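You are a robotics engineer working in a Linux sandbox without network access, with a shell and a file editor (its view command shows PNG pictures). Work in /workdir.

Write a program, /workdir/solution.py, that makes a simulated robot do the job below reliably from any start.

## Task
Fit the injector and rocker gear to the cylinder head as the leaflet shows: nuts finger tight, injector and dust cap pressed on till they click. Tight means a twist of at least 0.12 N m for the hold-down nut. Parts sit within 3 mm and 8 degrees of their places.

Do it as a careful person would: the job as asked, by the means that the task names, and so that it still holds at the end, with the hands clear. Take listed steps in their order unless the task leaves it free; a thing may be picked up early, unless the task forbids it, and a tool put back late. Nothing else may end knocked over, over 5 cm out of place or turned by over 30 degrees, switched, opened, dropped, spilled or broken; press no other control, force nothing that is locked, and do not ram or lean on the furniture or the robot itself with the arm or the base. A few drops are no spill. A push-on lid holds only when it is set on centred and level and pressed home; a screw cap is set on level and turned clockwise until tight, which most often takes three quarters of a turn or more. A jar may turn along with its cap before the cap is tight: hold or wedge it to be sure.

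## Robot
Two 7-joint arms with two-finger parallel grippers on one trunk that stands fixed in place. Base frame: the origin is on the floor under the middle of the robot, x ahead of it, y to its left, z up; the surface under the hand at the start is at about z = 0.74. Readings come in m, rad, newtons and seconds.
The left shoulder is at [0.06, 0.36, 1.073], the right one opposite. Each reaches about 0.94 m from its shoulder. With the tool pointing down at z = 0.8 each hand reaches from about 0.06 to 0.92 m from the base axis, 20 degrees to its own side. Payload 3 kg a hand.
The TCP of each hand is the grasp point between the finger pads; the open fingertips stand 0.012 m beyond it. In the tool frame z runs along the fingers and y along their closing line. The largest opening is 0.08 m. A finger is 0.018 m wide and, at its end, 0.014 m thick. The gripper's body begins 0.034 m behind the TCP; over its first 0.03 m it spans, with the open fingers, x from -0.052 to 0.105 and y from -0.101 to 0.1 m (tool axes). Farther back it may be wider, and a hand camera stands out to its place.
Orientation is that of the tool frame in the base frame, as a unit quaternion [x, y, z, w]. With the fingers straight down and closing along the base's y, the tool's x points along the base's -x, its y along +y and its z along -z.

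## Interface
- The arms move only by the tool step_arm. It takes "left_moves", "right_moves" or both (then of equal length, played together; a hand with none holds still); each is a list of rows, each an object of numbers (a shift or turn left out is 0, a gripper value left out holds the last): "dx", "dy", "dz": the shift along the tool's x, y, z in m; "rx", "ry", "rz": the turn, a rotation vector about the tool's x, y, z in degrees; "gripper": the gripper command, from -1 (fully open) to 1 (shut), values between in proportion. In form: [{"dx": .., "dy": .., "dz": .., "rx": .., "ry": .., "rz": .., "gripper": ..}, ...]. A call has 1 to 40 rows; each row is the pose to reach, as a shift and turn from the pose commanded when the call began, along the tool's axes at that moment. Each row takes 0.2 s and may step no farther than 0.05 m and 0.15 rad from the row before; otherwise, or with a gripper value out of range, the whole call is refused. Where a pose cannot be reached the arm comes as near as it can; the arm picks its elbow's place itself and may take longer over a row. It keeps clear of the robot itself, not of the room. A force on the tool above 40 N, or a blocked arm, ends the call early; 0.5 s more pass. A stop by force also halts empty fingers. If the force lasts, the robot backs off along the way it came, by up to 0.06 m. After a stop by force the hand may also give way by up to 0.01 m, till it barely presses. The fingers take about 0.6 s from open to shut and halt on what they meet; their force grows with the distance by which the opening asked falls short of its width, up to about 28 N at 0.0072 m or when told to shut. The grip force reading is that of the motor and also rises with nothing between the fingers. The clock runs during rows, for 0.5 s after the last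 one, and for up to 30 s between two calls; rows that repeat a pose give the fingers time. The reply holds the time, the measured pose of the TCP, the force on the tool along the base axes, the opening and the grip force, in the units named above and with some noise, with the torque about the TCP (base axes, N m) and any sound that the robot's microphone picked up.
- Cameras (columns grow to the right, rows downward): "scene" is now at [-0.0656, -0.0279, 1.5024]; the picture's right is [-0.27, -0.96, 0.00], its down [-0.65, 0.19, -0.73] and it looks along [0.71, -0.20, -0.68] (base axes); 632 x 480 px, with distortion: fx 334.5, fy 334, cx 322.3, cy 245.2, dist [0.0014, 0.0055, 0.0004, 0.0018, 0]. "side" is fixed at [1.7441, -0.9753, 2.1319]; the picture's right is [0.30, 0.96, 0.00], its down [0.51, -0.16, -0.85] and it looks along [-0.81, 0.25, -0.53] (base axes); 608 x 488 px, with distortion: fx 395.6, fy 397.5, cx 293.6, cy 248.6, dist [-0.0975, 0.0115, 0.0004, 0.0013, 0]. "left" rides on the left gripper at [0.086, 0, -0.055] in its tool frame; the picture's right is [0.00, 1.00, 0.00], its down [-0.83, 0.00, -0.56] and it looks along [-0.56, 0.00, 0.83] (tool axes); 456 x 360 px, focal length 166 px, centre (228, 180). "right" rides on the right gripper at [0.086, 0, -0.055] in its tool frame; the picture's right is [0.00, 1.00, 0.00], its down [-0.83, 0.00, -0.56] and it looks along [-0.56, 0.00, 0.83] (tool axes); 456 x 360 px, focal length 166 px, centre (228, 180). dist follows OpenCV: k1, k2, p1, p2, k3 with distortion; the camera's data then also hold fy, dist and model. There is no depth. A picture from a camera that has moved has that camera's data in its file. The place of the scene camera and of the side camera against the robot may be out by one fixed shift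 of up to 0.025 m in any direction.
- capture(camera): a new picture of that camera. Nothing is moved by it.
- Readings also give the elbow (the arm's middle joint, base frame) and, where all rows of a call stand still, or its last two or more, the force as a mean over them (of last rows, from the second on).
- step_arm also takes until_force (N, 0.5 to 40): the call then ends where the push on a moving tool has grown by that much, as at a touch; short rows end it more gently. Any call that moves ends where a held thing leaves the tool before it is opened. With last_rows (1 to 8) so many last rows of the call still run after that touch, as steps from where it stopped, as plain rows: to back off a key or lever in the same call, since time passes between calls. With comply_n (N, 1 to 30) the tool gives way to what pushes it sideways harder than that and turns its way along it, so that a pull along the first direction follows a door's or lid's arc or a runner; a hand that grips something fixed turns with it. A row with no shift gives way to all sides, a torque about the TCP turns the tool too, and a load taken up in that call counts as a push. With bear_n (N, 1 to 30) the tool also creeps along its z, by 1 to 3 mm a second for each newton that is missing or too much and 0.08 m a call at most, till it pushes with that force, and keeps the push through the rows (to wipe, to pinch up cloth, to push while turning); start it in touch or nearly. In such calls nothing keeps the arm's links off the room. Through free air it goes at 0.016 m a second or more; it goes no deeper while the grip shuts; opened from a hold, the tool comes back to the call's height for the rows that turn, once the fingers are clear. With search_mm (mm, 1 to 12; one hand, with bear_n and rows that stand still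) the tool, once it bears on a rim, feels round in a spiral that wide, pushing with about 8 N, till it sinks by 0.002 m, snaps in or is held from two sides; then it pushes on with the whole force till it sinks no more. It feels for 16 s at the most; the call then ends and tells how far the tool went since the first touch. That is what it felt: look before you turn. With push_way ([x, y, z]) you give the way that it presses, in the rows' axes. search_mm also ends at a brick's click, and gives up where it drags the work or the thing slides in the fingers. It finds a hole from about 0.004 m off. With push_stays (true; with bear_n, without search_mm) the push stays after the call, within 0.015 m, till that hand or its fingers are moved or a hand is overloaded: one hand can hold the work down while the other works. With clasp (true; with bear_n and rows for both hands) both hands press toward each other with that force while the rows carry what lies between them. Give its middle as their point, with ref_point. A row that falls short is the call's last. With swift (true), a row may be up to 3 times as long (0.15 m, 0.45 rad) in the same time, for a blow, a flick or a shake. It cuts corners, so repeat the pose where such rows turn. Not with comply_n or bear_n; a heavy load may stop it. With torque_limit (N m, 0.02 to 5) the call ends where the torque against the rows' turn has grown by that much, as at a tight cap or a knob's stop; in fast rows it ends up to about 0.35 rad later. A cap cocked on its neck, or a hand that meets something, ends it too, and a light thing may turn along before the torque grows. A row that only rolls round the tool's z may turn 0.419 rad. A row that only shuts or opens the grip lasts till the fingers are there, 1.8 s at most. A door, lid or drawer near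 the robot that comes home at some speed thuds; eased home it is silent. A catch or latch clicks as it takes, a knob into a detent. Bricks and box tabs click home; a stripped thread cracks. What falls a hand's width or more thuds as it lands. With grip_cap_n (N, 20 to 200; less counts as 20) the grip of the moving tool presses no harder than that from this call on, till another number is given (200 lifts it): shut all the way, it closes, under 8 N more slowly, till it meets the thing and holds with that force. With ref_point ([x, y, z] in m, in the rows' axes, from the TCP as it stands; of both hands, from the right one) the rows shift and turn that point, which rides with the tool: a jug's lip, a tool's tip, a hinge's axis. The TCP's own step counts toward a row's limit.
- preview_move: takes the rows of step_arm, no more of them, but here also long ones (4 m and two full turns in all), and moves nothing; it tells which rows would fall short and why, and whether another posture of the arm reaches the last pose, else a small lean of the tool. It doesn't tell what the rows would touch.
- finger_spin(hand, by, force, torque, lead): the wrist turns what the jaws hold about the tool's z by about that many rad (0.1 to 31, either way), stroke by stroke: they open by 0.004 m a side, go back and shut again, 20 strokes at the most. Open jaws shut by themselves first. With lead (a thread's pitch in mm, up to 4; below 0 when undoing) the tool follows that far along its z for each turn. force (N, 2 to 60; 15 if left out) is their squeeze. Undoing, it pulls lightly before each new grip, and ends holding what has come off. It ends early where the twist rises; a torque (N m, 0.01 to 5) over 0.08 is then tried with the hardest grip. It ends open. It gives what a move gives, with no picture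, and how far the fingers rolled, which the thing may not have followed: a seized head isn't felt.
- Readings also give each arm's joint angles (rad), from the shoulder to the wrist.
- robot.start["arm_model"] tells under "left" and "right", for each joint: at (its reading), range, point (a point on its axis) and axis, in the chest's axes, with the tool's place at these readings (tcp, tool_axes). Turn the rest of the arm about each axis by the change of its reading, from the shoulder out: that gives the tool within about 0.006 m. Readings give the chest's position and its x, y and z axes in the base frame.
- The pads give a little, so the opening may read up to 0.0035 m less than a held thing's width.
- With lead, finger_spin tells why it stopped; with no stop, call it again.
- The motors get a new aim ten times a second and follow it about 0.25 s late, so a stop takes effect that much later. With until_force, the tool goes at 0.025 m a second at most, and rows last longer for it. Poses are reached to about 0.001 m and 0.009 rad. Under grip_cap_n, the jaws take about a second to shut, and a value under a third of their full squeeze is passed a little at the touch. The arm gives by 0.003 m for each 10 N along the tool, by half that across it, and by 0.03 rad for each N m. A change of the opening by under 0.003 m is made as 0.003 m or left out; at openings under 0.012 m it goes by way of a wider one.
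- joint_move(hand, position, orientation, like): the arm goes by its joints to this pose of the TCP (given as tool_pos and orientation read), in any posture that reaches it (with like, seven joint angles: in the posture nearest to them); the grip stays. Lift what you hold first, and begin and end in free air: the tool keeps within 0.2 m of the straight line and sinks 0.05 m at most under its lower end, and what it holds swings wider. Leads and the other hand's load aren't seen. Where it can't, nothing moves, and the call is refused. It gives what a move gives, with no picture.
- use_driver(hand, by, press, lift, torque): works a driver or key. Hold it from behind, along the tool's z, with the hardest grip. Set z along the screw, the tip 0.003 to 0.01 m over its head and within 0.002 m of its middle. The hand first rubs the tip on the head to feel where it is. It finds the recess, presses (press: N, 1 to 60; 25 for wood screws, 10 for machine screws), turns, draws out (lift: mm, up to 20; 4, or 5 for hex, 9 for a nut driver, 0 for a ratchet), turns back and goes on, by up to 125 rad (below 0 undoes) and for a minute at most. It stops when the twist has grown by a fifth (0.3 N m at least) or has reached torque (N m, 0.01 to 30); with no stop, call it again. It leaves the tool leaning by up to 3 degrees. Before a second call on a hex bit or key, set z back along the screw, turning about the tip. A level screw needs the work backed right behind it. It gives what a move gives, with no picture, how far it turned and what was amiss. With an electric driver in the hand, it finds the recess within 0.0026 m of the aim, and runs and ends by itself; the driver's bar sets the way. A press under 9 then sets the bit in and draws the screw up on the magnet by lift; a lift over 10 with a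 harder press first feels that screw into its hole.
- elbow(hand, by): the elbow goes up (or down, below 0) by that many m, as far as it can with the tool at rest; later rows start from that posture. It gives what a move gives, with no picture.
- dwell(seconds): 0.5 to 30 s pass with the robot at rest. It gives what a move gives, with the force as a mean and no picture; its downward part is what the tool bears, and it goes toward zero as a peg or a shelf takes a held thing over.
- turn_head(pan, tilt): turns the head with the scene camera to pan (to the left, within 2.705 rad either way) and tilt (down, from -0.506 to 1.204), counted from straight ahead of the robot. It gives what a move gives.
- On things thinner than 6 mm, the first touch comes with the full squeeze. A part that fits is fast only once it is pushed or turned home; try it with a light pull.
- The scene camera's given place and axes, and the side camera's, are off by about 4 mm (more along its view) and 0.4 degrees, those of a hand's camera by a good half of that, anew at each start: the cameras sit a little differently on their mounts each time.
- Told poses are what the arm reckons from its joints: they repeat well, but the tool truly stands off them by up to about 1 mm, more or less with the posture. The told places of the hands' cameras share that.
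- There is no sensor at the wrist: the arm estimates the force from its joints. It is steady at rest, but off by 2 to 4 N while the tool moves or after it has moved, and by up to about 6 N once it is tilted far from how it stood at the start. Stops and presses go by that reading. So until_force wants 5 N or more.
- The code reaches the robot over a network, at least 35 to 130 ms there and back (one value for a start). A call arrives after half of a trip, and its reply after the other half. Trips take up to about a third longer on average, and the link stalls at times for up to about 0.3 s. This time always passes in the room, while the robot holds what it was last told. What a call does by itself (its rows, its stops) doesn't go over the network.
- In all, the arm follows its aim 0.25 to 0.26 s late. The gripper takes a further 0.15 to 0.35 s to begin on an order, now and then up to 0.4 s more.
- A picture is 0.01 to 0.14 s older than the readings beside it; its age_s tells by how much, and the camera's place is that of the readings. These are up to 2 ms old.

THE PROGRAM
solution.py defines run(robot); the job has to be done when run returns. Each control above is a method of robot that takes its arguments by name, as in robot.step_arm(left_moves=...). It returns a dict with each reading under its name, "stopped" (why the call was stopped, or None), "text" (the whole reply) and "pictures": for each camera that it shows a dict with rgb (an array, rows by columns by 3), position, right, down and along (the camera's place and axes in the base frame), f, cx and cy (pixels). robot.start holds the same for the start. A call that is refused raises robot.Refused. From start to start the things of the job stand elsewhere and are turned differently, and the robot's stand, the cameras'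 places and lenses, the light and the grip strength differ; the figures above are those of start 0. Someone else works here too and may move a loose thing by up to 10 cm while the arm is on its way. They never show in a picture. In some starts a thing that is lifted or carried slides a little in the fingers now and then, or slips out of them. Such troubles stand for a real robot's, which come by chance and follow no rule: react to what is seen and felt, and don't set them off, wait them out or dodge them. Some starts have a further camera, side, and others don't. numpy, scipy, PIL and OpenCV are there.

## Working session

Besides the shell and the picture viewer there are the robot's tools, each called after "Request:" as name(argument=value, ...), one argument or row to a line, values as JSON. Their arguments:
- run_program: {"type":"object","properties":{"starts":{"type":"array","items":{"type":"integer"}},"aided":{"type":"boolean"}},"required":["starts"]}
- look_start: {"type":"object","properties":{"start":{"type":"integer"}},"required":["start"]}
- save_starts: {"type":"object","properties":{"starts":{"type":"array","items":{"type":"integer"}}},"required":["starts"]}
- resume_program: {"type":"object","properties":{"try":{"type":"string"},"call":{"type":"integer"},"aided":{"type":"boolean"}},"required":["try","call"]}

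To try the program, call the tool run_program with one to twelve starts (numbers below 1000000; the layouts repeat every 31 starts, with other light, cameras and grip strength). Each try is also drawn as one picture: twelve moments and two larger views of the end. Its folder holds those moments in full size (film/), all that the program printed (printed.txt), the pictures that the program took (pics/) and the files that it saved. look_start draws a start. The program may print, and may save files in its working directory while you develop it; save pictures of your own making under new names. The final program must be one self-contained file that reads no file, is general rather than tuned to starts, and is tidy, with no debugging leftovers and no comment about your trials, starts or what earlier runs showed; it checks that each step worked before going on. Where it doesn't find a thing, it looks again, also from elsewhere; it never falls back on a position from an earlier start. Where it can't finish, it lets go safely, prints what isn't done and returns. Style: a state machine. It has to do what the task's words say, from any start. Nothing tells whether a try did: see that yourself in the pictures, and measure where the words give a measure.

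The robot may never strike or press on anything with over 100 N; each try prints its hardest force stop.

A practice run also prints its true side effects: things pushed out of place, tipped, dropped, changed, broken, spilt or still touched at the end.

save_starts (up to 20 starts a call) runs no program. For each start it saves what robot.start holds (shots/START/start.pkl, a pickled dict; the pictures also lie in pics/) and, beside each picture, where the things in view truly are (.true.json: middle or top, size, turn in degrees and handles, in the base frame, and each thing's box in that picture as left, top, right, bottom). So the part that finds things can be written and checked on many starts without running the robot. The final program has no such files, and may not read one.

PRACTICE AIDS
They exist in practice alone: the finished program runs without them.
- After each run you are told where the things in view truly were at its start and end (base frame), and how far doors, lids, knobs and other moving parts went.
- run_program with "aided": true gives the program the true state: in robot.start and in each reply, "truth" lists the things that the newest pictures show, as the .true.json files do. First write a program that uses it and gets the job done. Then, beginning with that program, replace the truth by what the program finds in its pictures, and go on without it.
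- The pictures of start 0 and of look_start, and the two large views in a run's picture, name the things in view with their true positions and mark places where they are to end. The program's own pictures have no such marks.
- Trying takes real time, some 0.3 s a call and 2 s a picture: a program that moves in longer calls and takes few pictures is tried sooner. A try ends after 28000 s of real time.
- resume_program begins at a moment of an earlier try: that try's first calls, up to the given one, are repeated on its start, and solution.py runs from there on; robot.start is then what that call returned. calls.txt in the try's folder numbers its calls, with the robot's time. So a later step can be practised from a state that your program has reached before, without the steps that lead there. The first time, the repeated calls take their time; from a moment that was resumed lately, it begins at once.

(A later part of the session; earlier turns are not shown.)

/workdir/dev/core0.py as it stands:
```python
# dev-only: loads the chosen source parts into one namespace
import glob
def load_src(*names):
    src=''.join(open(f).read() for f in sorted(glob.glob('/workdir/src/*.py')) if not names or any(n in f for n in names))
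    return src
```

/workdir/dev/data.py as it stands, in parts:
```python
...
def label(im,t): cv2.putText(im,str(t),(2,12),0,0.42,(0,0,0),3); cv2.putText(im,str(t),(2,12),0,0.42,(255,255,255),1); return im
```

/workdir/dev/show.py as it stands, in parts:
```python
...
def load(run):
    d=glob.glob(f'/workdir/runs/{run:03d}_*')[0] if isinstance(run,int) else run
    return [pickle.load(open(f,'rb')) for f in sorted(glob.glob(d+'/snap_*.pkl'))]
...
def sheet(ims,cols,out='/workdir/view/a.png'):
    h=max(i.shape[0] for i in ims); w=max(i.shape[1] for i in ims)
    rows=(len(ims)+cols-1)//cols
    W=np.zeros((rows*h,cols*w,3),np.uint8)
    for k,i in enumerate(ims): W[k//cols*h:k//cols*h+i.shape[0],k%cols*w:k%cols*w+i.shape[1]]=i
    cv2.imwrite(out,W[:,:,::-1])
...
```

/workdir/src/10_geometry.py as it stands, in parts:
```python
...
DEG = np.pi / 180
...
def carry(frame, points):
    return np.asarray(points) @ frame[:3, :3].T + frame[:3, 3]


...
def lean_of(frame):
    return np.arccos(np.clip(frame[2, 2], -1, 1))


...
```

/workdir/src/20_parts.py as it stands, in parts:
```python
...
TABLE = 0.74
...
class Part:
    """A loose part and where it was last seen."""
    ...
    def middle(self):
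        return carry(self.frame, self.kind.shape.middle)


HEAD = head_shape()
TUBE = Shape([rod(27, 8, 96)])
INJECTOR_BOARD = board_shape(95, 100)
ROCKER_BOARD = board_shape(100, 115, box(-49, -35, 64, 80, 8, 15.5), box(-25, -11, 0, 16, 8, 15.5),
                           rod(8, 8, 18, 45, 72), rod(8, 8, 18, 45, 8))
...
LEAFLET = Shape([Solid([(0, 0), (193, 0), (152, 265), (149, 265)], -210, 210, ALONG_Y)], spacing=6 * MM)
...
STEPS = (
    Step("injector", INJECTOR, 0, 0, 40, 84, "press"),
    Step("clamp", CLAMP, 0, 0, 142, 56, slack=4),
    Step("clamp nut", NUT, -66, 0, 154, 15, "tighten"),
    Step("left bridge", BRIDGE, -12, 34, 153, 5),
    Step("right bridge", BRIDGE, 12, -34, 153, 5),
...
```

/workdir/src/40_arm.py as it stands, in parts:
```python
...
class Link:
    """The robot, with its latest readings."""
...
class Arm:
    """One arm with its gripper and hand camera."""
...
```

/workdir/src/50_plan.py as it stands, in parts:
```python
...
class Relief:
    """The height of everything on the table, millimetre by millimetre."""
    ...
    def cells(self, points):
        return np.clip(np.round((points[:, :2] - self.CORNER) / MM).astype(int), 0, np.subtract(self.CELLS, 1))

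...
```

```bash
cd /workdir && cat src/50_plan.py src/60_job.py
```

```text
# ---------------------------------------------------------------- free space and grips

NO_LOAD = np.zeros((0, 3))


class Relief:
    """The height of everything on the table, millimetre by millimetre."""

    CORNER = np.array([0.0, -1.05])
    CELLS = (1300, 1900)

    def __init__(self, bodies):
        heights = np.full(self.CELLS, TABLE, np.float32)
        for shape, frame in bodies:
            for solid in shape.solids:
                self.stamp(heights, solid.moved(frame))
        self.grown = {0: heights}

    def cells(self, points):
        return np.clip(np.round((points[:, :2] - self.CORNER) / MM).astype(int), 0, np.subtract(self.CELLS, 1))

    def stamp(self, heights, solid):
        cells = self.cells(solid.corners)
        low, high = cells.min(0), cells.max(0) + 1
        covered = np.zeros(high - low, np.uint8)
        cv2.fillConvexPoly(covered, cv2.convexHull((cells - low)[:, ::-1].astype(np.int32)), 1)
        inside = np.argwhere(covered) + low
        index = tuple(inside.T)
        heights[index] = np.maximum(heights[index], solid.top(inside * MM + self.CORNER))

    def heights(self, points, margin=0):
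        """The height of the highest thing within margin millimetres beside each point."""
        if margin not in self.grown:
            form = cv2.MORPH_ELLIPSE if margin < 7 else cv2.MORPH_RECT
            self.grown[margin] = cv2.dilate(self.grown[0], cv2.getStructuringElement(form, (2 * margin + 1,) * 2))
        return self.grown[margin][tuple(self.cells(points).T)]

    def headroom(self, points, margin):
        return (points[:, 2] - self.heights(points, margin)).min()

    def crowding(self, arm, tool, opening):
        """Nought where the hand has ample room, more where it is tight, infinite where it collides."""
        fingers, body = carry(tool, finger_skin(round(opening / MM))), carry(tool, BODY_SKIN)
        if (self.headroom(fingers, 1) < 1 * MM or self.headroom(body, 4) < 2.5 * MM
                or self.headroom(arm.forearm(tool), 15) < 10 * MM):
            return np.inf
        return (1.0 * (self.headroom(fingers, 3) < 1 * MM) + 0.3 * (self.headroom(fingers, 6) < 1 * MM)
                + 0.5 * (self.headroom(body, 10) < 6 * MM))

    def shortfall(self, arm, tool, opening, load):
        """How much higher the hand and its load must be to travel safely."""
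        hand = carry(tool, np.vstack([finger_skin(round(opening / MM))[::3], BODY_SKIN, load]))
        return 12 * MM - self.headroom(np.vstack([hand, arm.forearm(tool)]), 15)


class Grip:
    """How a part sits in a hand. The fingertips reach by depth past the pinch; tool is in the part's frame."""

    def __init__(self, pinch, flip, pitch, depth):
        self.width, self.pitch, self.depth = pinch.width, pitch, depth
        self.contact = pinch.frame @ spin(z=flip) @ DOWN @ spin(y=pitch)
        self.tool = self.contact @ shift(z=depth - FINGERTIP)
        self.cost = pinch.cost + min(abs(pitch) / (25 * DEG), 1.5) + (4 * MM - depth) / (4 * MM)


@functools.lru_cache(maxsize=None)
def grips_for(kind):
    """The grips in which the fingers touch the part at the pinch alone."""
    pitches = (0, 4, 12, 24, 35, 45) + ((56, 90, 112, 135) if kind.is_small else ())
    grips = [Grip(pinch, flip, pitch * DEG, depth * MM)
             for pinch, flip, depth in itertools.product(kind.pinches, (0,) if kind.is_small else (0, np.pi), (4, 1.5, -1))
             for pitch in {*pitches, *np.negative(pitches)}]
    return [grip for grip in grips if clears(kind, grip.tool, grip.width + 2 * MM, 0)]


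def clears(kind, tool, opening, margin):
    hand = np.vstack([finger_skin(round(opening / MM)), BODY_SKIN[BODY_SKIN[:, 2] > -55 * MM]])
    return kind.shape.distance(carry(tool, hand)).min() > margin


class Approach:
    """How the open hand stands to a grip before it shuts; shutting then draws the part into that grip."""

    def __init__(self, spare, roll, twist, aside):
        self.spare, self.roll, self.twist, self.aside = spare * MM, roll * DEG, twist * DEG, aside
        self.cost = (12 - spare) / 10 + abs(roll) / 6 + abs(twist) / 12 + 2.5 * abs(aside)

    def stance(self, kind, grip):
        """The tool's pose in the part's frame, and the opening."""
        needed = grip.width + self.spare + 14 * MM * abs(np.sin(self.roll))
        needed += abs(np.sin(self.twist)) * (7 if kind.is_small else 20) * MM
        aside = self.aside * max(WIDEST - needed, 0) / 2
        contact = pose(grip.contact[:3, 3]) @ spin(z=self.twist) @ pose(turn=grip.contact[:3, :3]) @ spin(x=self.roll)
        return contact @ shift(0, aside, grip.depth - FINGERTIP), min(needed + 2 * abs(aside), WIDEST)


APPROACHES = [Approach(*values) for values in itertools.product((12, 6), (0, 10, -10, 20, -20), (0, 20, -20), (0, 1, -1))]


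class Plan:
    """One way to move a part: the arm, the grip, the tool's pose to pick it up, and where it goes."""

    def __init__(self, arm, grip, frame, pick, opening, cost, target, to_seat):
        self.arm, self.grip, self.frame, self.pick, self.opening = arm, grip, frame, pick, opening
        self.cost, self.target, self.to_seat = cost, target, to_seat


def backed_off(tool, distance):
    return tool @ shift(z=-distance)


def raised(tool, height):
    return shift(z=height) @ tool


def withdrawn(tool, distance):
    """The tool drawn back as steeply as what lies between its fingers allows."""
    return shift(*distance * unit(UP - tool[:3, 1] * tool[2, 1])) @ tool


class Planner:
    """Finds the easiest way to bring a part to its seat, or to a better place on the table first."""

    DETOUR = 5.0

    def __init__(self, arms, part, step, relief):
        self.arms, self.part, self.kind, self.step, self.relief = arms, part, part.kind, step, relief
        self.seating, self.ending = functools.cache(self.seating), functools.cache(self.ending)

    def best(self, arms=None, limit=30.0):
        best = None
        options = [(grip.cost + approach.cost, grip, approach) for grip in grips_for(self.kind) for approach in APPROACHES
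                   if self.kind.period or not approach.twist]
        for cost, grip, approach in sorted(options, key=lambda option: option[0]):
            if cost >= limit:
                break
            for plan in self.plans(arms or self.arms, grip, approach, lambda: limit):
                best, limit = plan, plan.cost
        return best

    def plans(self, arms, grip, approach, limit):
        stance, opening = approach.stance(self.kind, grip)
        for frame in self.part.frame @ self.kind.turns:
            pick = frame @ stance
            if pick[2, 2] > -0.6 or abs(pick[2, 1]) > 0.45:
                continue
            for arm in arms:
                end_cost, target, to_seat = self.ending(arm, grip, approach.cost < 2.4)
                cost = grip.cost + approach.cost + end_cost
                if cost < limit():
                    cost += arm.strain(pick) + arm.strain(withdrawn(pick, 0.05))
                if cost < limit():
                    cost += self.relief.crowding(arm, pick, opening)
                if cost < limit() and self.relief.crowding(arm, withdrawn(pick, 0.03), opening) < np.inf \
                        and clears(self.kind, stance, opening, 1.5 * MM):
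                    yield Plan(arm, grip, frame, pick, opening, cost, target, to_seat)

    def ending(self, arm, grip, may_seat):
        """The cost of all that follows the grip, the part's next pose, and whether that is its seat."""
        cost, seat = self.seating(arm, grip) if may_seat else (np.inf, None)
        if cost < self.DETOUR:
            return cost, seat, True
        return min((cost, seat, True), (*self.setting_down(arm, grip), False), key=lambda option: option[0])

    def seating(self, arm, grip):
        """The cost of seating the part with this grip, and its turn on the seat in the head's frame."""
        step, best = self.step, (np.inf, None)
        if abs(grip.pitch) > (5 if step.finish else 25) * DEG or grip.depth < 1 * MM:
            return best
        for seat in step.seat @ self.kind.turns:
            tool = raised(arm.head @ seat @ grip.tool, step.slack)
            cost = arm.strain(tool) + arm.strain(raised(tool, step.entry + 0.012)) + 3 * bool(step.finish and grip.pitch)
            if cost < best[0]:
                cost += self.relief.crowding(arm, tool, grip.width + 5 * MM)
                best = min(best, (cost, seat), key=lambda option: option[0])
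        return best

    def setting_down(self, arm, grip):
        best = (np.inf, None)
        on_side = abs(grip.pitch) > 60 * DEG
        for cost, frame in self.stopovers:
            if on_side:
                frame, cost = settled_on_side(self.kind, frame, np.sign(grip.pitch)), cost + 2 * self.DETOUR
            tool = frame @ grip.tool
            cost += self.DETOUR + 2 * arm.strain(tool)
            if cost < best[0]:
                cost += self.relief.crowding(arm, raised(tool, 0.7 * MM), grip.width + 8 * MM)
                best = min(best, (cost, frame), key=lambda option: option[0])
        return best

    def stopovers(self):
        """Poses on roomy spots of the table, each with the cost of going on to the seat from there."""
        head, radius = self.arms[0].head[:3, 3], round(self.kind.size.max() / MM / 2) + 22
        spots = np.array([head + (x, y, 0) for x in np.arange(-0.24, 0.13, 0.03) for y in np.arange(-0.48, 0.49, 0.04)])
        spots = spots[(self.relief.heights(spots, radius) < TABLE + MM) & (self.relief.heights(spots, 110) < TABLE + 0.06)]
        spots = sorted(spots, key=lambda spot: max(np.linalg.norm(spot - arm.shoulder) for arm in self.arms))
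        onward = sorted(((grip.cost + self.seating(arm, grip)[0], arm, grip) for arm in self.arms
                         for grip in grips_for(self.kind)), key=lambda option: option[0])[:4]
        poses = []
        for (x, y, _), heading in itertools.product(spots[:12:3] + spots[12::8], np.arange(0, 360, 30) * DEG):
            frame = shift(x, y, TABLE) @ spin(z=heading) @ shift(*-self.kind.shape.middle[:2])
            poses.append((min(cost + 2 * arm.strain(frame @ turn @ grip.tool) for cost, arm, grip in onward
                              for turn in self.kind.turns[::len(self.kind.turns) // 3 or 1]), frame))
        return sorted(poses, key=lambda option: option[0])[:60]


def settled_on_side(kind, upright, side):
    """The upright pose of a small part tipped over, so that a hand pitched to that side is on top."""
    frame = upright @ spin(y=-side * (103 if kind is NUT else 90) * DEG)
    return raised(frame, TABLE - carry(frame, kind.shape.corners)[:, 2].min())


def route(arm, goal, relief, opening, load):
    """Poses from the tool to the goal that pass over all that stands between them."""
    line = [arm.tool] + arm.between(arm.tool, goal, 14 * MM, 0.042)
    heights = np.array([tool[2, 3] for tool in line])
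    needed = heights + np.maximum([relief.shortfall(arm, tool, opening, load) for tool in line], 0)
    arch = np.minimum(np.maximum.accumulate(needed), np.maximum.accumulate(needed[::-1])[::-1])
    stops = sorted({*range(0, len(line), 3), len(line) - 1})
    return [raised(line[k], arch[max(k - 2, 0):k + 3].max() - heights[k]) for k in stops] + [goal]


def vantages(arm, point, relief, bodies):
    """Two tool poses from which the camera sees the point close up, from different sides."""
    options = []
    for heading, lean, slant, distance in itertools.product(np.arange(0, 360, 30) * DEG, (0, -20 * DEG),
                                                            (5 * DEG, 25 * DEG, 42 * DEG), (0.125, 0.16, 0.21, 0.27)):
        attitude = spin(z=heading) @ spin(y=lean) @ DOWN
        ray = attitude[:3, :3] @ (-np.sin(slant), 0, np.cos(slant))
        tool = shift(*point - distance * ray) @ attitude @ shift(*-CAMERA_MOUNT[:3, 3])
        options.append((arm.strain(tool) + 20 * distance + 4 * max(0.7 + ray[2], 0), tool, ray))

    def first_free(candidates):
        for cost, tool, ray in sorted(candidates, key=lambda option: option[0]):
            if cost == np.inf:
                break
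            eye, around = (tool @ CAMERA_MOUNT)[:3, 3], point + np.c_[circle(8 * MM, corners=5), np.zeros(5)]
            if relief.shortfall(arm, tool, WIDEST, NO_LOAD) <= 0 and not any(
                    shape.hides(carry(inverse(frame), eye), carry(inverse(frame), around), 0).sum() > 1
                    for shape, frame in bodies):
                return cost, tool, ray
        return np.inf, None, None

    cost, first, sight = first_free(options)
    if first is None:
        return np.inf, []
    more, second, _ = first_free([(cost + np.linalg.norm(turn_of(inverse(first) @ tool)), tool, ray)
                                  for cost, tool, ray in options if ray @ sight < np.cos(30 * DEG)])
    return cost + more, [first, second]


# ---------------------------------------------------------------- the job

SURVEY_SPOTS = (((0.47, 0.36), (0.47, -0.62)), ((0.76, 0.36), (0.76, -0.62)),
                ((0.76, 0.12), (0.76, -0.38)), ((0.47, 0.12), (0.47, -0.38)),
                (None, (0.47, -0.13)), (None, (0.76, -0.13)))


class Job:
    """A state machine: each state is a method that returns the next one."""

    def __init__(self, robot):
        self.link = Link(robot)
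        self.arms = [Arm(self.link, name) for name in ("left", "right")]
        self.head, self.fixtures, self.parts, self.seated = None, [], [], []
        self.steps = list(STEPS)
        self.part = self.plan = self.held = None

    def run(self):
        state = self.survey
        while state:
            state = state()

    @property
    def step(self):
        return self.steps[0]

    @property
    def arm(self):
        return self.plan.arm

    def bodies(self, head=None):
        """All that stands on the table, but for the part being worked on."""
        head = self.head if head is None else head
        return ([(HEAD, head)] + self.fixtures + [(kind.shape, head @ seat) for kind, seat in self.seated]
                + [(part.kind.shape, part.frame) for part in self.parts if part is not self.part])

    def travel(self, arm, goal, opening=None):
        for other in self.arms:
            if other is not arm and not other.is_at(other.rest, 0.02):
                other.move(*route(other, other.rest, Relief(self.bodies()), other.opening, NO_LOAD))
        bodies, load = self.bodies(), NO_LOAD
        if self.held is not None:
            load = carry(self.held, self.part.kind.skin)
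        elif self.part:
            bodies.append((self.part.kind.shape, self.part.frame))
        arm.move(*route(arm, goal, Relief(bodies), max(opening or 0, arm.opening), load), opening=opening)

    def survey_views(self):
        views = []
        for spots in SURVEY_SPOTS:
            for arm, spot in zip(self.arms, spots):
                arm.move(pose((*spot, TABLE + 0.31)) @ DOWN if spot else arm.rest)
                if spot:
                    views.append(arm.look())
        return views

    def survey(self):
        self.views = self.survey_views()
        _, self.head = Atlas(self.views).sightings(HEAD, np.arange(-20, 21, 4) * DEG, [TABLE], 1)[0]
        self.head = Fit(HEAD, self.head, self.views, (0.005, 0.005, 0.001, 0.002, 0.002, 0.05), (3, 2, 1.5)).frame
        return self.calibrate

    def calibrate(self):
        for arm in self.arms[::-1]:
            views = []
            centre = carry(self.head, (0.01, 0, 0))
            toward = unit((centre - arm.shoulder) * (1, 1, 0))
            bearing = np.arctan2(toward[1], toward[0])
            for turn, lean, height in ((85, 0, 0.27), (0, 0, 0.26), (0, -25, 0.3), (-85, 0, 0.27), (-140, 0, 0.33)):
                tool = pose(centre + height * UP) @ spin(z=bearing + arm.side * turn * DEG) @ spin(y=lean * DEG) @ DOWN
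                tool = tool @ shift(x=0.04 * bool(lean))
                while arm.strain(tool) > 3:
                    tool = shift(*-0.01 * toward) @ tool
                self.travel(arm, tool)
                views.append(arm.look())
            views += [view for view in self.views if view.mount is arm.mount]
            arm.head = Fit(HEAD, self.head, views, (0.005, 0.005, 0.0007, 0.001, 0.001, 0.03),
                           (6, 4, 3, 2, 1.5, 1.5), mount_spread=(3 * MM,) * 3 + (0.005,) * 3).frame
        self.head = self.arms[1].head
        return self.find_parts

    def choose(self):
        if not self.steps:
            return None
        options = []
        for self.part in [part for part in self.parts if part.kind is self.step.kind]:
            options += [(plan, self.part) for plan in direct_plans(self.arms, self.part, self.step, Relief(self.bodies()))]
        if not options:
            self.part = None
            self.steps.pop(0)
            return self.choose
        self.plan, self.part = min(options, key=lambda option: option[0].cost)
        return self.inspect

    def inspect(self):
        arm, part = self.arm, self.part
        for _ in range(3):
            top = carry(part.frame, part.kind.shape.corners)[:, 2].max()
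            near = backed_off(self.plan.pick, top + 0.024 - self.plan.pick[2, 3])
            self.travel(arm, near @ shift(-0.05, 0, -0.05), self.plan.opening)
            views = [arm.look()]
            self.travel(arm, near, self.plan.opening)
            views.append(arm.look())
            part.frame = self.locate(part, views)
            pick = self.plan.pick
            plans = list(direct_plans([arm], part, self.step, Relief(self.bodies())))
            self.plan = min(plans, key=lambda plan: plan.cost + np.linalg.norm(turn_of(inverse(pick) @ plan.pick)))
            if gap(pick, self.plan.pick) < 0.012 and np.linalg.norm(turn_of(inverse(pick) @ self.plan.pick)) < 0.6:
                break
        return self.pick

    def locate(self, part, views):
        turns = np.arange(0, 60, 15) * DEG if part.kind is NUT else [0]
        fits = [Fit(part.kind.shape, part.frame @ spin(z=turn), views, (0.005, 0.005, 0.003, 0.1, 0.1, 0.2),
                    (8, 6, 4, 3, 2, 1.5), self.bodies()) for turn in turns]
        fit = max(fits, key=lambda fit: fit.support)
        if lean_of(fit.frame) < 3 * DEG:
            level = pose(fit.frame[:3, 3]) @ spin(z=yaw_of(fit.frame))
            fit = Fit(part.kind.shape, level, views, (0.002, 0.002, 0.002, 0.003, 0.003, 0.1), (2, 1.5), self.bodies())
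        return fit.frame

    def pick(self):
        arm, plan = self.arm, self.plan
        depth = (plan.pick[:3, 3] - arm.tool[:3, 3]) @ plan.pick[:3, 2]
        arm.settle(backed_off(plan.pick, depth))
        arm.feel(plan.pick, 10)
        arm.settle(plan.pick)
        self.held = inverse(arm.tool) @ plan.frame
        arm.grip(0)
        arm.move(raised(arm.tool, 0.1 if self.part.kind is INJECTOR else 0.03), step=0.015)
        self.see_held(arm.look())
        return self.align

    def see_held(self, view):
        spread = (1 * MM, 1 * MM, 0.3 * MM, 0.02, 0.05, 0.15 if self.part.kind is NUT else 0.03)
        fit = Fit(self.part.kind.shape, view.tool @ self.held, [view], spread, (4, 3, 2, 1.5),
                  pivot=view.tool @ shift(z=PAD_DEPTH))
        self.held = inverse(view.tool) @ fit.frame

    def tool_at(self, head, height):
        return raised(head @ self.plan.target, height) @ inverse(self.held)

    def align(self):
        arm, step = self.arm, self.step
        self.local = arm.head
        self.travel(arm, self.tool_at(self.local, step.entry + 8 * MM))
        for _ in range(2):
            view = arm.look()
            self.see_held(view)
            others = self.bodies(self.local)[1:] + [(self.part.kind.shape, view.tool @ self.held)]
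            self.local = Fit(HEAD, arm.head, [view], (1.5 * MM, 1.5 * MM, 0.7 * MM, 0.001, 0.001, 0.003), (3, 2, 1.5, 1.5),
                             others, pivot=pose(carry(arm.head, step.seat[:3, 3] + step.entry * UP))).frame
            arm.settle(self.tool_at(self.local, step.entry + 4 * MM))
        return self.insert

    def height(self):
        """How far the held part still is above its seat."""
        return (self.arm.tool @ self.held)[2, 3] - (self.local @ self.plan.target)[2, 3]

    def insert(self):
        arm, step = self.arm, self.step
        arm.feel(self.tool_at(self.local, step.slack or -2 * MM), 8)
        if self.height() > step.entry - 3 * MM and step.finish != "tighten":
            arm.play([{}] * 3, bear_n=10, search_mm=3)
            arm.feel(raised(arm.tool, step.slack - self.height()), 8)
        return {"press": self.press, "tighten": self.tighten, None: self.release}[step.finish]

    def press(self):
        self.arm.play([{}] * 15, bear_n=30)
        return self.release

    def tighten(self):
        for _ in range(3):
            reply = self.link.call("finger_spin", hand=self.arm.name, by=31, force=15, torque=0.2, lead=1.5)
            if reply["stopped"]:
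                break
        return self.release

    def release(self):
        arm = self.arm
        arm.grip(self.plan.grip.width + 6 * MM)
        arm.move(backed_off(arm.tool, 0.05), step=0.02)
        arm.look()
        self.seated.append((self.part.kind, self.plan.target))
        self.parts.remove(self.part)
        self.part = self.held = None
        self.steps.pop(0)
        return self.choose


def run(robot):
    Job(robot).run()
```

```bash
cd /workdir && cat dev/wrap.py dev/t_plan.py dev/data.py dev/mk_layouts.py dev/truthpose.py
```

```text
# ======================= dev wrapper (not part of the final program)
import pickle, time, sys, os, traceback
np.set_printoptions(precision=2, suppress=True, linewidth=200)
LOG = open('log.txt', 'w'); ALL = open('all.txt', 'w'); NCALL = [0]; NPIC = [0]; JOB = [None]; TRUTH = {}
def log(*a):
    print(*a, file=LOG, flush=True)
def p6(f): return f"{np.round(f[:3,3]*1000,1)}{np.round(turn_of(f)/DEG,1)}"
_call = Link.call
def call(self, control, **kw):
    try: r = _call(self, control, **kw)
    except Setback as e:
        log('  REFUSED', control, e); raise
    NCALL[0] += 1
    if control == 'capture':
        d = dict(self.readings); d['cam'] = kw['camera']; d['tag'] = STATE[0]; d.pop('arm_model', None)
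        d['pictures'] = {kw['camera']: r['pictures'][kw['camera']]}
        d['step'] = JOB[0].steps[0].name if JOB[0].steps else ''
        pickle.dump(d, open(f'snap_{NPIC[0]:03d}.pkl', 'wb')); NPIC[0] += 1
        for t in r.get('truth', []): TRUTH.setdefault(t['name'], []).append(t)
        return r
    h = kw.get('hand') or ('left' if 'left_moves' in kw else 'right')
    opt = {k: v for k, v in kw.items() if not k.endswith('_moves')}
    rows = kw.get(h + '_moves', [])
    lines = [l for l in r['text'].split('\n') if not l.startswith(('time', 'left', 'right', 'chest', 'head pan', 'truth'))]
    last = rows[-1] if rows else {}
    print(f"#{NCALL[0]} t={r['time']:.1f} {STATE[0]} {control} {h[0]} n={len(rows)} last={[round(last.get(k,0)*(1000 if k[0]=='d' else 1),1) for k in ('dx','dy','dz','rx','ry','rz','gripper')]} pos={np.array(r[h+'_tool_pos'])*1000} F={r[h+'_wrist_force']} T={r[h+'_ft_torque']} w={r[h+'_width']*1000:.1f} q={r[h+'_joint angles']} {' | '.join(lines)}", file=ALL, flush=True)
    if opt or r['stopped'] or len(rows) == 1 and 'gripper' in rows[0] or VERBOSE:
        extra = ''
        if JOB[0].held is not None and STATE[0] in ('insert', 'press', 'tighten', 'release'): extra = f'h={JOB[0].height()*1000:.1f}'
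        log(f"  #{NCALL[0]} t={r['time']:.1f} {control} {h[0]} n={len(rows)} {opt} pos={np.array(r[h+'_tool_pos'])*1000} F={r[h+'_wrist_force']} w={r[h+'_width']*1000:.1f} g={r[h+'_grasp_force']} {extra} {' | '.join(lines).replace('the force on the tool changed by as much as was asked; the commanded pose now lies on the row'+chr(39)+'s line, as far along as the tool got','touch')[:400]}")
    return r
Link.call = call
VERBOSE = False; STATE = ['']
_look = Arm.look
def look(self):
    v = _look(self); v.number = NPIC[0] - 1; return v
Arm.look = look
_fit = Fit.__init__; FITS = []
def fit_init(self, shape, frame, views, *a, **k):
    _fit(self, shape, frame, views, *a, **k)
    name = next((kd.name for kd in (s.kind for s in STEPS) if kd.shape is shape), 'head' if shape is HEAD else 'other')
    if STATE[0] not in QUIET:
        log(f"  fit {name} v{[getattr(v,'number',-1) for v in views][:6]} moved {p6(self.motion)} sup {self.support:.2f} at {p6(self.frame)}")
        FITS.append((name, [getattr(v,'number',-1) for v in views], self.frame, [(v.tool.copy(), v.mount.copy()) for v in views]))
Fit.__init__ = fit_init
QUIET = ()
def traced(name, f):
    def g(self, *a):
        STATE[0] = name; JOB[0] = self
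        log(f"== {name} [{self.steps[0].name if self.steps else ''}] #{NCALL[0]} t={self.link.readings['time']:.0f} pic {NPIC[0]}" + (f" plan {self.plan.arm.name} cost {self.plan.cost:.1f} pitch {self.plan.grip.pitch/DEG:.0f}" if name == 'pick' else '') + (f" held {p6(self.held)}" if name in ('insert',) else ''))
        try: return f(self, *a)
        except Exception as e:
            log('  EXC', repr(e) if isinstance(e, Setback) else traceback.format_exc()); raise
        finally: pickle.dump(FITS, open('fits.pkl', 'wb'))
    return g
exec(open('/workdir/dev/data.py').read())
L=pickle.load(open('/workdir/dev/layouts.pkl','rb')); K={s.kind.name:s.kind for s in STEPS}; SH=dict(LEAFLET=LEAFLET,TUBE=TUBE,A=INJECTOR_BOARD,B=ROCKER_BOARD)
class R: pass
def desc(pl,pick_only=False):
    g=pl.grip; rel=inverse(pl.frame@g.tool)@pl.pick
    return f"{pl.arm.name[0]}{pl.cost:.0f}"+(f"p{g.pitch/DEG:.0f}" if g.pitch else '')+(f"x{g.contact[0,3]*1000:.0f}" if g.contact[0,3] not in (0,-0.035) else '')+(f"d{g.depth*1000:.0f}" if g.depth<0.003 else '')+('~%.0f'%(np.linalg.norm(turn_of(rel))/DEG) if np.linalg.norm(turn_of(rel))>0.01 else '')+('O' if pl.opening>0.079 else '')
for s in map(int,sys.argv[1:]):
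    r=R(); r.start=pickle.load(open(f'/workdir/shots/{s}/start.pkl','rb')); link=Link(r); arms=[Arm(link,n) for n in('left','right')]
    head,fx,P=L[s]; fix=[(SH[n],f) for n,f in fx]; parts=[Part(K[n],f) for n,f in P]
    for a in arms:a.head=head
    seated=[];out=[];t=time.time()
    for st in STEPS:
        txt=''
        for hop in range(4):
            opts=[]
            for p in parts:
                if p.kind is st.kind:
                    rel=Relief([(HEAD,head)]+fix+seated+[(q.kind.shape,q.frame) for q in parts if q is not p])
                    pl=Planner(arms,p,st,rel).best(limit=min([o[0].cost for o in opts]+[45]))
                    if pl: opts.append((pl,p))
            if not opts:
                c=[p for p in parts if p.kind is st.kind][0]; txt+=f'--{st.name}{(c.middle-head[:3,3])[:2]}'; parts.remove(c); break
            pl,p=min(opts,key=lambda o:o[0].cost); txt+=desc(pl)
            if pl.to_seat: parts.remove(p); break
            p.frame=pl.target; txt+='>'
        else: txt+='LOOP'; parts.remove(p)
        out.append(txt); seated.append((st.kind.shape,head@st.seat))
    print(s,' '.join(out),f'({time.time()-t:.0f}s)',flush=True)
import sys,time,glob,os; sys.path.insert(0,'/workdir/dev')
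from core0 import load_src
exec(load_src()); exec(open('/workdir/dev/truthpose.py').read())
from show import *
np.set_printoptions(precision=2,suppress=True,linewidth=190)
def p6(f): return f"{np.round(f[:3,3]*1000,1)}{np.round(turn_of(f)/DEG,1)}"
class Data:
    def __init__(s,d):
        s.dir=d; s.start=int(d.split('start')[-1]); s.snaps=load(d); t=pickle.load(open(d+'/truth.pkl','rb'))
        s.T=t['T']; s.head=dict(zip(('left','right'),t['head'])); s.mount=dict(zip(('left','right'),t['mount'])); s.off=dict(zip(('left','right'),t['off']))
        s.parts,s.fix=truth_things(s.T)
    def views(s,tag,hand=None):
        out=[]
        for k,d in enumerate(s.snaps):
            if d['tag'] in ([tag] if isinstance(tag,str) else tag) and hand in (None,d['cam']):
                v=View(pic(d),d[d['cam']+'_width'],s.mount[d['cam']]); v.tool[:3,3]-=s.off[d['cam']]; v.number=k; v.hand=d['cam']; v.truth=d.get('truth'); out.append(v)
        return out
def datasets(*starts):
    L=sorted((os.path.dirname(f) for f in glob.glob('/workdir/runs/*/truth.pkl')),key=lambda d:int(d.split('start')[-1]))
    for d in L:
        if not starts or int(d.split('start')[-1]) in starts: yield Data(d)
def overlay(view,items,size=300,pad=12,box=None,gamma=0.75,others=()):
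    E=[Edges(view,sh,f,2,others) for sh,f in items]; E=[e for e in E if e.count]
    if box is None:
        at=np.vstack([e.at for e in E]) if E else np.array([[0,0],[456,360.]])
        lo=np.maximum(at.min(0)-pad,0).astype(int); hi=np.minimum(at.max(0)+pad,[456,360]).astype(int)
    else: lo,hi=np.array(box[:2]),np.array(box[2:])
    s=size/max(hi-lo)
    im=cv2.resize(view.rgb[lo[1]:hi[1],lo[0]:hi[0]],None,fx=s,fy=s,interpolation=cv2.INTER_CUBIC)
    im=(255*(np.clip(im,0,255)/255)**gamma).astype(np.uint8)
    for e in E:
      for p,o in zip(e.at,e.outline):
        q=(p-lo+0.5)*s-0.5; cv2.circle(im,(int(q[0]*16),int(q[1]*16)),9,(255,0,0) if o else (0,255,0),-1,cv2.LINE_AA,4)
    return np.ascontiguousarray(im[::-1,::-1])
def label(im,t): cv2.putText(im,str(t),(2,12),0,0.42,(0,0,0),3); cv2.putText(im,str(t),(2,12),0,0.42,(255,255,255),1); return im
exec(open('/workdir/dev/data.py').read())
R={}
for f in ('/workdir/dev/loc_big0.pkl','/workdir/dev/loc_big16.pkl'): R.update(pickle.load(open(f,'rb')))
L={}
for da in datasets():
    P=[]; cnt={}
    for k,p in enumerate(da.parts):
        cnt[p.kind.name]=cnt.get(p.kind.name,0)+1
        if cnt[p.kind.name]>{'nut':3,'bridge':2}.get(p.kind.name,1): continue
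        f=p.frame
        if (da.start,k) in R and p.tilt>3 and (da.start,k)!=(8,5): f=R[da.start,k][1]
        P.append((p.kind.name,f))
    fx=[(n,f) for s,f in da.fix for n,q in dict(LEAFLET=LEAFLET,TUBE=TUBE,A=INJECTOR_BOARD,B=ROCKER_BOARD).items() if q is s]
    L[da.start]=(pose(np.round(da.head['right'][:3,3],2)),fx,P)
pickle.dump(L,open('/workdir/dev/layouts.pkl','wb')); print({s:len(l[2]) for s,l in L.items() if len(l[2])!=11})
# dev-only: poses from the truth lists
def truth_things(T):
    K={'new injector':(INJECTOR,0),'injector clamp':(CLAMP,90),'hold-down nut':(NUT,0),'valve bridge':(BRIDGE,90),'rocker pedestal':(PEDESTAL,0),
       'long rocker arm':(LONG_ROCKER,90),'short rocker arm':(SHORT_ROCKER,90),'dust cap':(CAP,0)}
    parts=[];fix=[]
    for t in T:
        c=np.array(t['centre']); n=t['name']
        if n in K:
            k,o=K[n]; f=pose(c)@spin(z=(t['yaw']+o)*DEG)@shift(*-k.shape.middle); p=Part(k,f); p.tilt=t['tilt']; parts.append(p)
        elif n=='leaflet': fix.append((LEAFLET,pose((c[0],c[1],TABLE))@spin(z=(t['yaw']+90)*DEG)@shift(-0.0966)))
        elif n=='head kit board':
            f=pose((c[0],c[1],TABLE))@spin(z=(t['yaw']+90)*DEG)
            if t['size'][2]>0.05: fix+=[(INJECTOR_BOARD,f),(TUBE,f@shift(0.05,0.055))]
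            else: fix.append((ROCKER_BOARD,f))
    return parts,fix
```

View /workdir/start0/pics/000_scene.png

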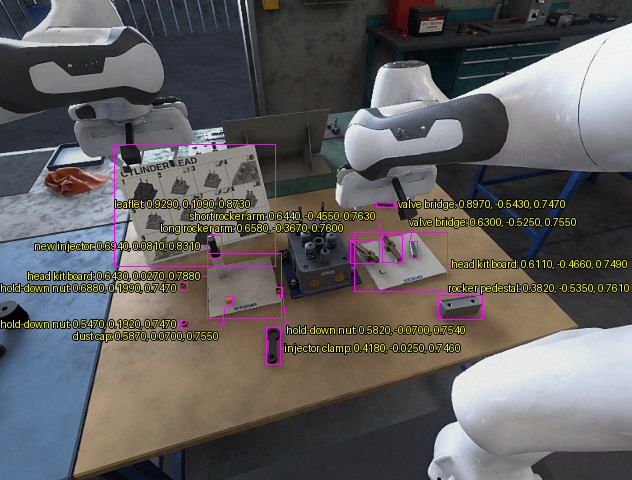

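```bash
cd /workdir && cat dev/collect.py dev/aid1.py | head -120; cat dev/core0.py; cat dev/show.py; ls runs | tail -5
```

```text
def find_parts(self):
    T=[]
    for n,L in TRUTH.items():
        for t in L:
            if not any(u['name']==n and np.linalg.norm(np.subtract(u['centre'],t['centre']))<0.008 for u in T): T.append(t)
    self.parts,self.fixtures=truth_things(T)
    pickle.dump(dict(T=T,head=[a.head for a in self.arms],mount=[a.mount for a in self.arms],off=[np.median(a.camera_offsets,axis=0) for a in self.arms]),open('truth.pkl','wb'))
    todo=[]
    relief=Relief(self.bodies())
    for k,p in enumerate(self.parts):
        self.part=p; c=carry(p.frame,p.kind.shape.middle if p.kind is not INJECTOR else (0,0,0.12))
        B=[b for b in self.bodies() if b[0] is not TUBE]
        (cost,poses),arm=min(((vantages(a,c,relief,B),a) for a in self.arms),key=lambda o:o[0][0])
        log('vantage',k,p.kind.name,arm.name,cost)
        if cost<np.inf: todo.append((arm.name,c[1],k,arm,poses))
    self.part=None
    for _,_,k,arm,poses in sorted(todo,key=lambda t:t[:3]):
        STATE[0]=f'part{k}'
        for t in poses:
            try: self.travel(arm,t); arm.look()
            except Setback as e: log('FAIL',k,e)
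Job.find_parts=find_parts
for n in 'survey calibrate find_parts'.split(): setattr(Job,n,traced(n,getattr(Job,n)))
def find_parts(self):
    T=[]
    for n,L in TRUTH.items():
        for t in L:
            if not any(u['name']==n and np.linalg.norm(np.subtract(u['centre'],t['centre']))<0.008 for u in T): T.append(t)
    self.parts,self.fixtures=truth_things(T)
    for a in self.arms: log('mount',a.name,(a.mount[:3,3]-CAMERA_MOUNT[:3,3])*1000,turn_of(a.mount@inverse(CAMERA_MOUNT))/DEG)
    return self.choose
Job.find_parts=find_parts
for n in 'survey calibrate find_parts choose inspect pick align insert press tighten release'.split(): setattr(Job,n,traced(n,getattr(Job,n)))
# dev-only: loads the chosen source parts into one namespace
import glob
def load_src(*names):
    src=''.join(open(f).read() for f in sorted(glob.glob('/workdir/src/*.py')) if not names or any(n in f for n in names))
    return src
import pickle,glob,cv2,numpy as np,sys
def load(run):
    d=glob.glob(f'/workdir/runs/{run:03d}_*')[0] if isinstance(run,int) else run
    return [pickle.load(open(f,'rb')) for f in sorted(glob.glob(d+'/snap_*.pkl'))]
def pic(d): return d['pictures'][d['cam']]
def sheet(ims,cols,out='/workdir/view/a.png'):
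    h=max(i.shape[0] for i in ims); w=max(i.shape[1] for i in ims)
    rows=(len(ims)+cols-1)//cols
    W=np.zeros((rows*h,cols*w,3),np.uint8)
    for k,i in enumerate(ims): W[k//cols*h:k//cols*h+i.shape[0],k%cols*w:k%cols*w+i.shape[1]]=i
    cv2.imwrite(out,W[:,:,::-1])
def zoom(im,box,s,flip=True,gamma=1.0):
    x0,y0,x1,y1=box
    c=im[y0:y1,x0:x1]
    if flip: c=c[::-1,::-1]
    c=cv2.resize(np.ascontiguousarray(c),None,fx=s,fy=s,interpolation=cv2.INTER_CUBIC)
    if gamma!=1: c=(255*(c/255.)**gamma).astype(np.uint8)
    return c
013_start26
013_start27
013_start28
013_start29
013_start30
```

```bash
cd /workdir && cat > dev/t_why.py <<'EOF'
exec(open('/workdir/dev/data.py').read())
import collections
L=pickle.load(open('/workdir/dev/layouts.pkl','rb')); K={s.kind.name:s.kind for s in STEPS}; SH=dict(LEAFLET=LEAFLET,TUBE=TUBE,A=INJECTOR_BOARD,B=ROCKER_BOARD)
class R: pass
cases=[(1,'nut',(0.18,0.11)),(6,'nut',(0.15,0.03)),(14,'nut',(0.21,0.06)),(22,'nut',(0.17,0.01)),(17,'nut',(0.04,0.16)),(6,'dust cap',(0.2,0.03)),(26,'dust cap',(0.14,0.09)),(2,'valve bridge',(0.22,-0.11)),(18,'pedestal',None),(10,'long rocker',None)]
ims=[]
for s,name,at in cases:
    name=name.replace('valve ','')
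    r=R(); r.start=pickle.load(open(f'/workdir/shots/{s}/start.pkl','rb')); link=Link(r); arms=[Arm(link,n) for n in('left','right')]
    head,fx,P=L[s]; fix=[(SH[n],f) for n,f in fx]; parts=[Part(K[n],f) for n,f in P]
    p=min([q for q in parts if q.kind.name==name],key=lambda q:np.linalg.norm((q.middle-head[:3,3])[:2]-(at or 0)))
    rel=Relief([(HEAD,head)]+fix+[(q.kind.shape,q.frame) for q in parts if q is not p])
    print(s,name,'at',p.middle,'head',head[:2,3],'lean',round(lean_of(p.frame)/DEG))
    H=rel.grown[0]; c=rel.cells(p.middle[None])[0]
    im=H[c[0]-200:c[0]+200,c[1]-200:c[1]+200][::-1,::-1]; im=cv2.applyColorMap(np.clip(np.sqrt((im-TABLE+1e-6)/0.27)*255,0,255).astype(np.uint8),cv2.COLORMAP_TURBO)[:,:,::-1].copy()
    for q in rel.cells(carry(p.frame,p.kind.skin)): im[np.clip(199-(q[0]-c[0]),0,399),np.clip(199-(q[1]-c[1]),0,399)]=255
    ims.append(label(cv2.resize(im,(260,260),interpolation=cv2.INTER_AREA),f'{s} {name}'))
sheet(ims,5)
EOF
python3 dev/t_why.py
```

```text
1 nut at [0.87 0.05 0.75] head [ 0.69 -0.06] lean 0
6 nut at [ 0.79 -0.08  0.75] head [ 0.64 -0.11] lean 0
14 nut at [ 0.85 -0.25  0.75] head [ 0.64 -0.31] lean 0
22 nut at [ 0.81 -0.05  0.75] head [ 0.64 -0.06] lean 0
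17 nut at [ 0.73 -0.2   0.75] head [ 0.69 -0.36] lean 102
6 dust cap at [ 0.84 -0.08  0.75] head [ 0.64 -0.11] lean 0
26 dust cap at [0.78 0.03 0.75] head [ 0.64 -0.06] lean 0
2 bridge at [ 0.91 -0.17  0.75] head [ 0.69 -0.06] lean 0
18 pedestal at [ 0.76 -0.5   0.77] head [ 0.74 -0.11] lean 8
10 long rocker at [ 0.76 -0.13  0.75] head [ 0.64 -0.01] lean 97
```

View /workdir/view/a.png

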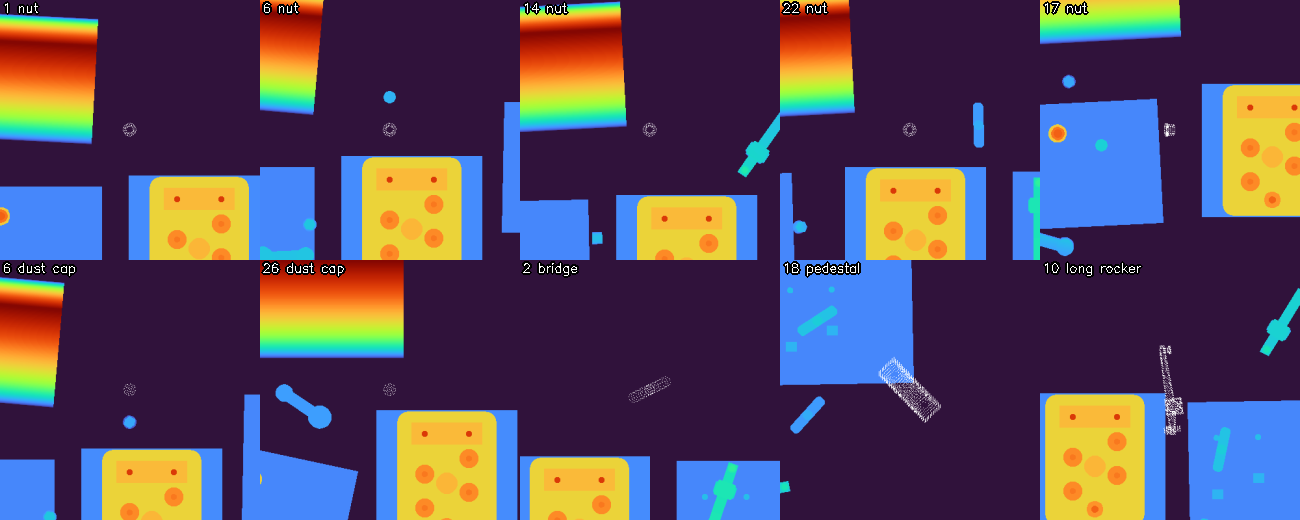

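```bash
cd /workdir
ls runs | grep 010; d=$(ls -d runs/010_* | head -1); grep -v "fit " $d/log.txt | cut -c1-330 | sed -n 5,60p
```

```text
010_start10
010_start22
mount right [-0.34 -0.23  1.85] [-0.17  0.17 -0.07]
== choose [injector] #44 t=72 pic 20
== inspect [injector] #44 t=72 pic 20
== pick [injector] #48 t=80 pic 22 plan left cost 0.0 pitch 0
  #52 t=84.9 step_arm l n=10 {'until_force': 10} pos=[689.7 295.3 884.5] F=[0.3, 1.8, 1.5] w=31.4 g=0.0  
  #56 t=88.3 step_arm l n=1 {} pos=[689.6 294.7 884.6] F=[0.3, 1.8, -0.2] w=19.1 g=32.7  
== align [injector] #58 t=90 pic 23
== insert [injector] #67 t=98 pic 25 held [ -0.2   0.9 133. ][  0.3 180.   -0.5]
  #68 t=103.2 step_arm l n=19 {'until_force': 8} pos=[640.  -10.3 914.1] F=[1.5, 1.8, -0.3] w=19.1 g=33.0 h=1.6 stopped in row 19 (left hand): touch
== press [injector] #68 t=103 pic 25
  #69 t=106.8 step_arm l n=15 {'bear_n': 30} pos=[640.  -10.1 912.5] F=[-8.1, 9.7, 26.4] w=19.1 g=32.8 h=0.0 heard: snap
== release [injector] #69 t=107 pic 25
  #70 t=108.9 step_arm l n=1 {} pos=[640.  -10.  912.6] F=[1.9, 2.0, 1.3] w=25.1 g=0.0 h=0.1 
== choose [clamp] #73 t=111 pic 26
== inspect [clamp] #73 t=111 pic 26
== pick [clamp] #77 t=116 pic 28 plan left cost 1.5 pitch 0
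  #81 t=120.2 step_arm l n=5 {'until_force': 10} pos=[770.7 216.5 759.9] F=[0.4, 1.9, -0.3] w=28.1 g=0.0  
  #85 t=124.1 step_arm l n=1 {} pos=[769.7 217.  758.8] F=[0.5, 0.3, -0.6] w=16.8 g=33.1  
== align [clamp] #87 t=125 pic 29
== insert [clamp] #95 t=136 pic 31 held [34.8 -0.2 14.5][-179.     0.5   -0.2]
  #96 t=139.0 step_arm l n=12 {'until_force': 8} pos=[605.  -10.3 900.4] F=[-1.3, 0.5, 2.1] w=16.8 g=33.2 h=4.9 stopped in row 12 (left hand): touch
== release [clamp] #96 t=139 pic 31
  #97 t=140.2 step_arm l n=1 {} pos=[605.2 -10.  901. ] F=[-0.7, 2.1, 2.4] w=21.8 g=0.4 h=5.5 
== choose [clamp nut] #99 t=141 pic 32
== inspect [clamp nut] #99 t=141 pic 32
== pick [clamp nut] #103 t=148 pic 34 plan left cost 0.6 pitch 0
  #107 t=153.0 step_arm l n=5 {'until_force': 10} pos=[492.7 163.9 754.5] F=[-0.8, 0.7, 1.2] w=26.7 g=0.0  
  #111 t=156.6 step_arm l n=1 {} pos=[492.7 163.5 755.4] F=[-0.3, 1.3, 1.3] w=14.5 g=33.6  
== align [clamp nut] #113 t=158 pic 35
== insert [clamp nut] #122 t=165 pic 37 held [-0.5  0.2 15.5][  2.8 178.5   0.4]
  #123 t=166.8 step_arm l n=5 {'until_force': 8} pos=[573.7 -10.3 918.4] F=[-1.6, 1.5, 2.0] w=14.5 g=32.5 h=8.9 stopped in row 4 (left hand): touch
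== tighten [clamp nut] #123 t=167 pic 37
  #124 t=229.8 finger_spin l n=0 {'hand': 'left', 'by': 31, 'force': 15, 'torque': 0.2, 'lead': 1.5} pos=[573.9 -10.4 914. ] F=[-1.5, 0.4, -0.4] w=24.8 g=0.0 h=4.5 fingers rolled: 20.071 | strokes: 7
  #125 t=289.3 finger_spin l n=0 {'hand': 'left', 'by': 31, 'force': 15, 'torque': 0.2, 'lead': 1.5} pos=[574.  -10.4 911.3] F=[-1.6, 0.9, -1.1] w=24.8 g=0.1 h=1.8 fingers rolled: 15.708 | strokes: 6
  #126 t=313.0 finger_spin l n=0 {'hand': 'left', 'by': 31, 'force': 15, 'torque': 0.2, 'lead': 1.5} pos=[573.7 -10.6 910.8] F=[-2.9, 2.1, 0.3] w=24.8 g=0.0 h=1.3 fingers rolled: 1.937 | strokes: 3 | stopped: the twist at the wrist rose to the torque asked for
== release [clamp nut] #126 t=313 pic 37
  #127 t=314.3 step_arm l n=1 {} pos=[573.8 -10.6 910.8] F=[-3.0, 2.1, 0.3] w=20.8 g=0.1 h=1.3 
== choose [left bridge] #129 t=316 pic 38
== inspect [left bridge] #129 t=316 pic 38
== pick [left bridge] #135 t=328 pic 40 plan right cost 2.3 pitch 0
  #139 t=332.1 step_arm r n=5 {'until_force': 10} pos=[ 649.5 -202.   762.4] F=[1.1, -0.1, 1.0] w=27.4 g=0.0  
  #143 t=335.9 step_arm r n=1 {} pos=[ 648.3 -202.   762.3] F=[-0.1, 1.7, 0.6] w=14.9 g=33.2  
== align [left bridge] #145 t=337 pic 41
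== insert [left bridge] #154 t=346 pic 43 held [-19.6   0.2  14.7][179.7  -2.1   1.2]
  #155 t=346.7 step_arm r n=3 {'until_force': 8} pos=[609.6  24.6 907.2] F=[0.7, -0.4, 4.6] w=14.9 g=32.8 h=-0.5 
== release [left bridge] #155 t=347 pic 43
  #156 t=348.3 step_arm r n=1 {} pos=[609.5  24.6 907.2] F=[0.3, 0.3, 1.2] w=20.8 g=0.0 h=-0.5 
== choose [right bridge] #158 t=350 pic 44
== inspect [right bridge] #158 t=350 pic 44
== pick [right bridge] #162 t=354 pic 46 plan right cost 2.2 pitch -12
  #166 t=359.5 step_arm r n=6 {'until_force': 10} pos=[ 511.5 -175.2  757.8] F=[0.0, 0.2, 0.2] w=26.7 g=0.1  
  #170 t=363.1 step_arm r n=1 {} pos=[ 512.  -175.3  757.3] F=[0.0, 0.0, 0.8] w=14.9 g=32.4  
== align [right bridge] #172 t=364 pic 47
== insert [right bridge] #182 t=378 pic 49 held [-10.   -0.3  16.6][-178.7    1.4   17.5]
  #183 t=379.3 step_arm r n=3 {'until_force': 8} pos=[664.9 -44.1 906.8] F=[-1.6, 0.7, 1.4] w=14.9 g=33.1 h=-0.6 stopped in row 3 (right hand): touch
== release [right bridge] #183 t=379 pic 49
```

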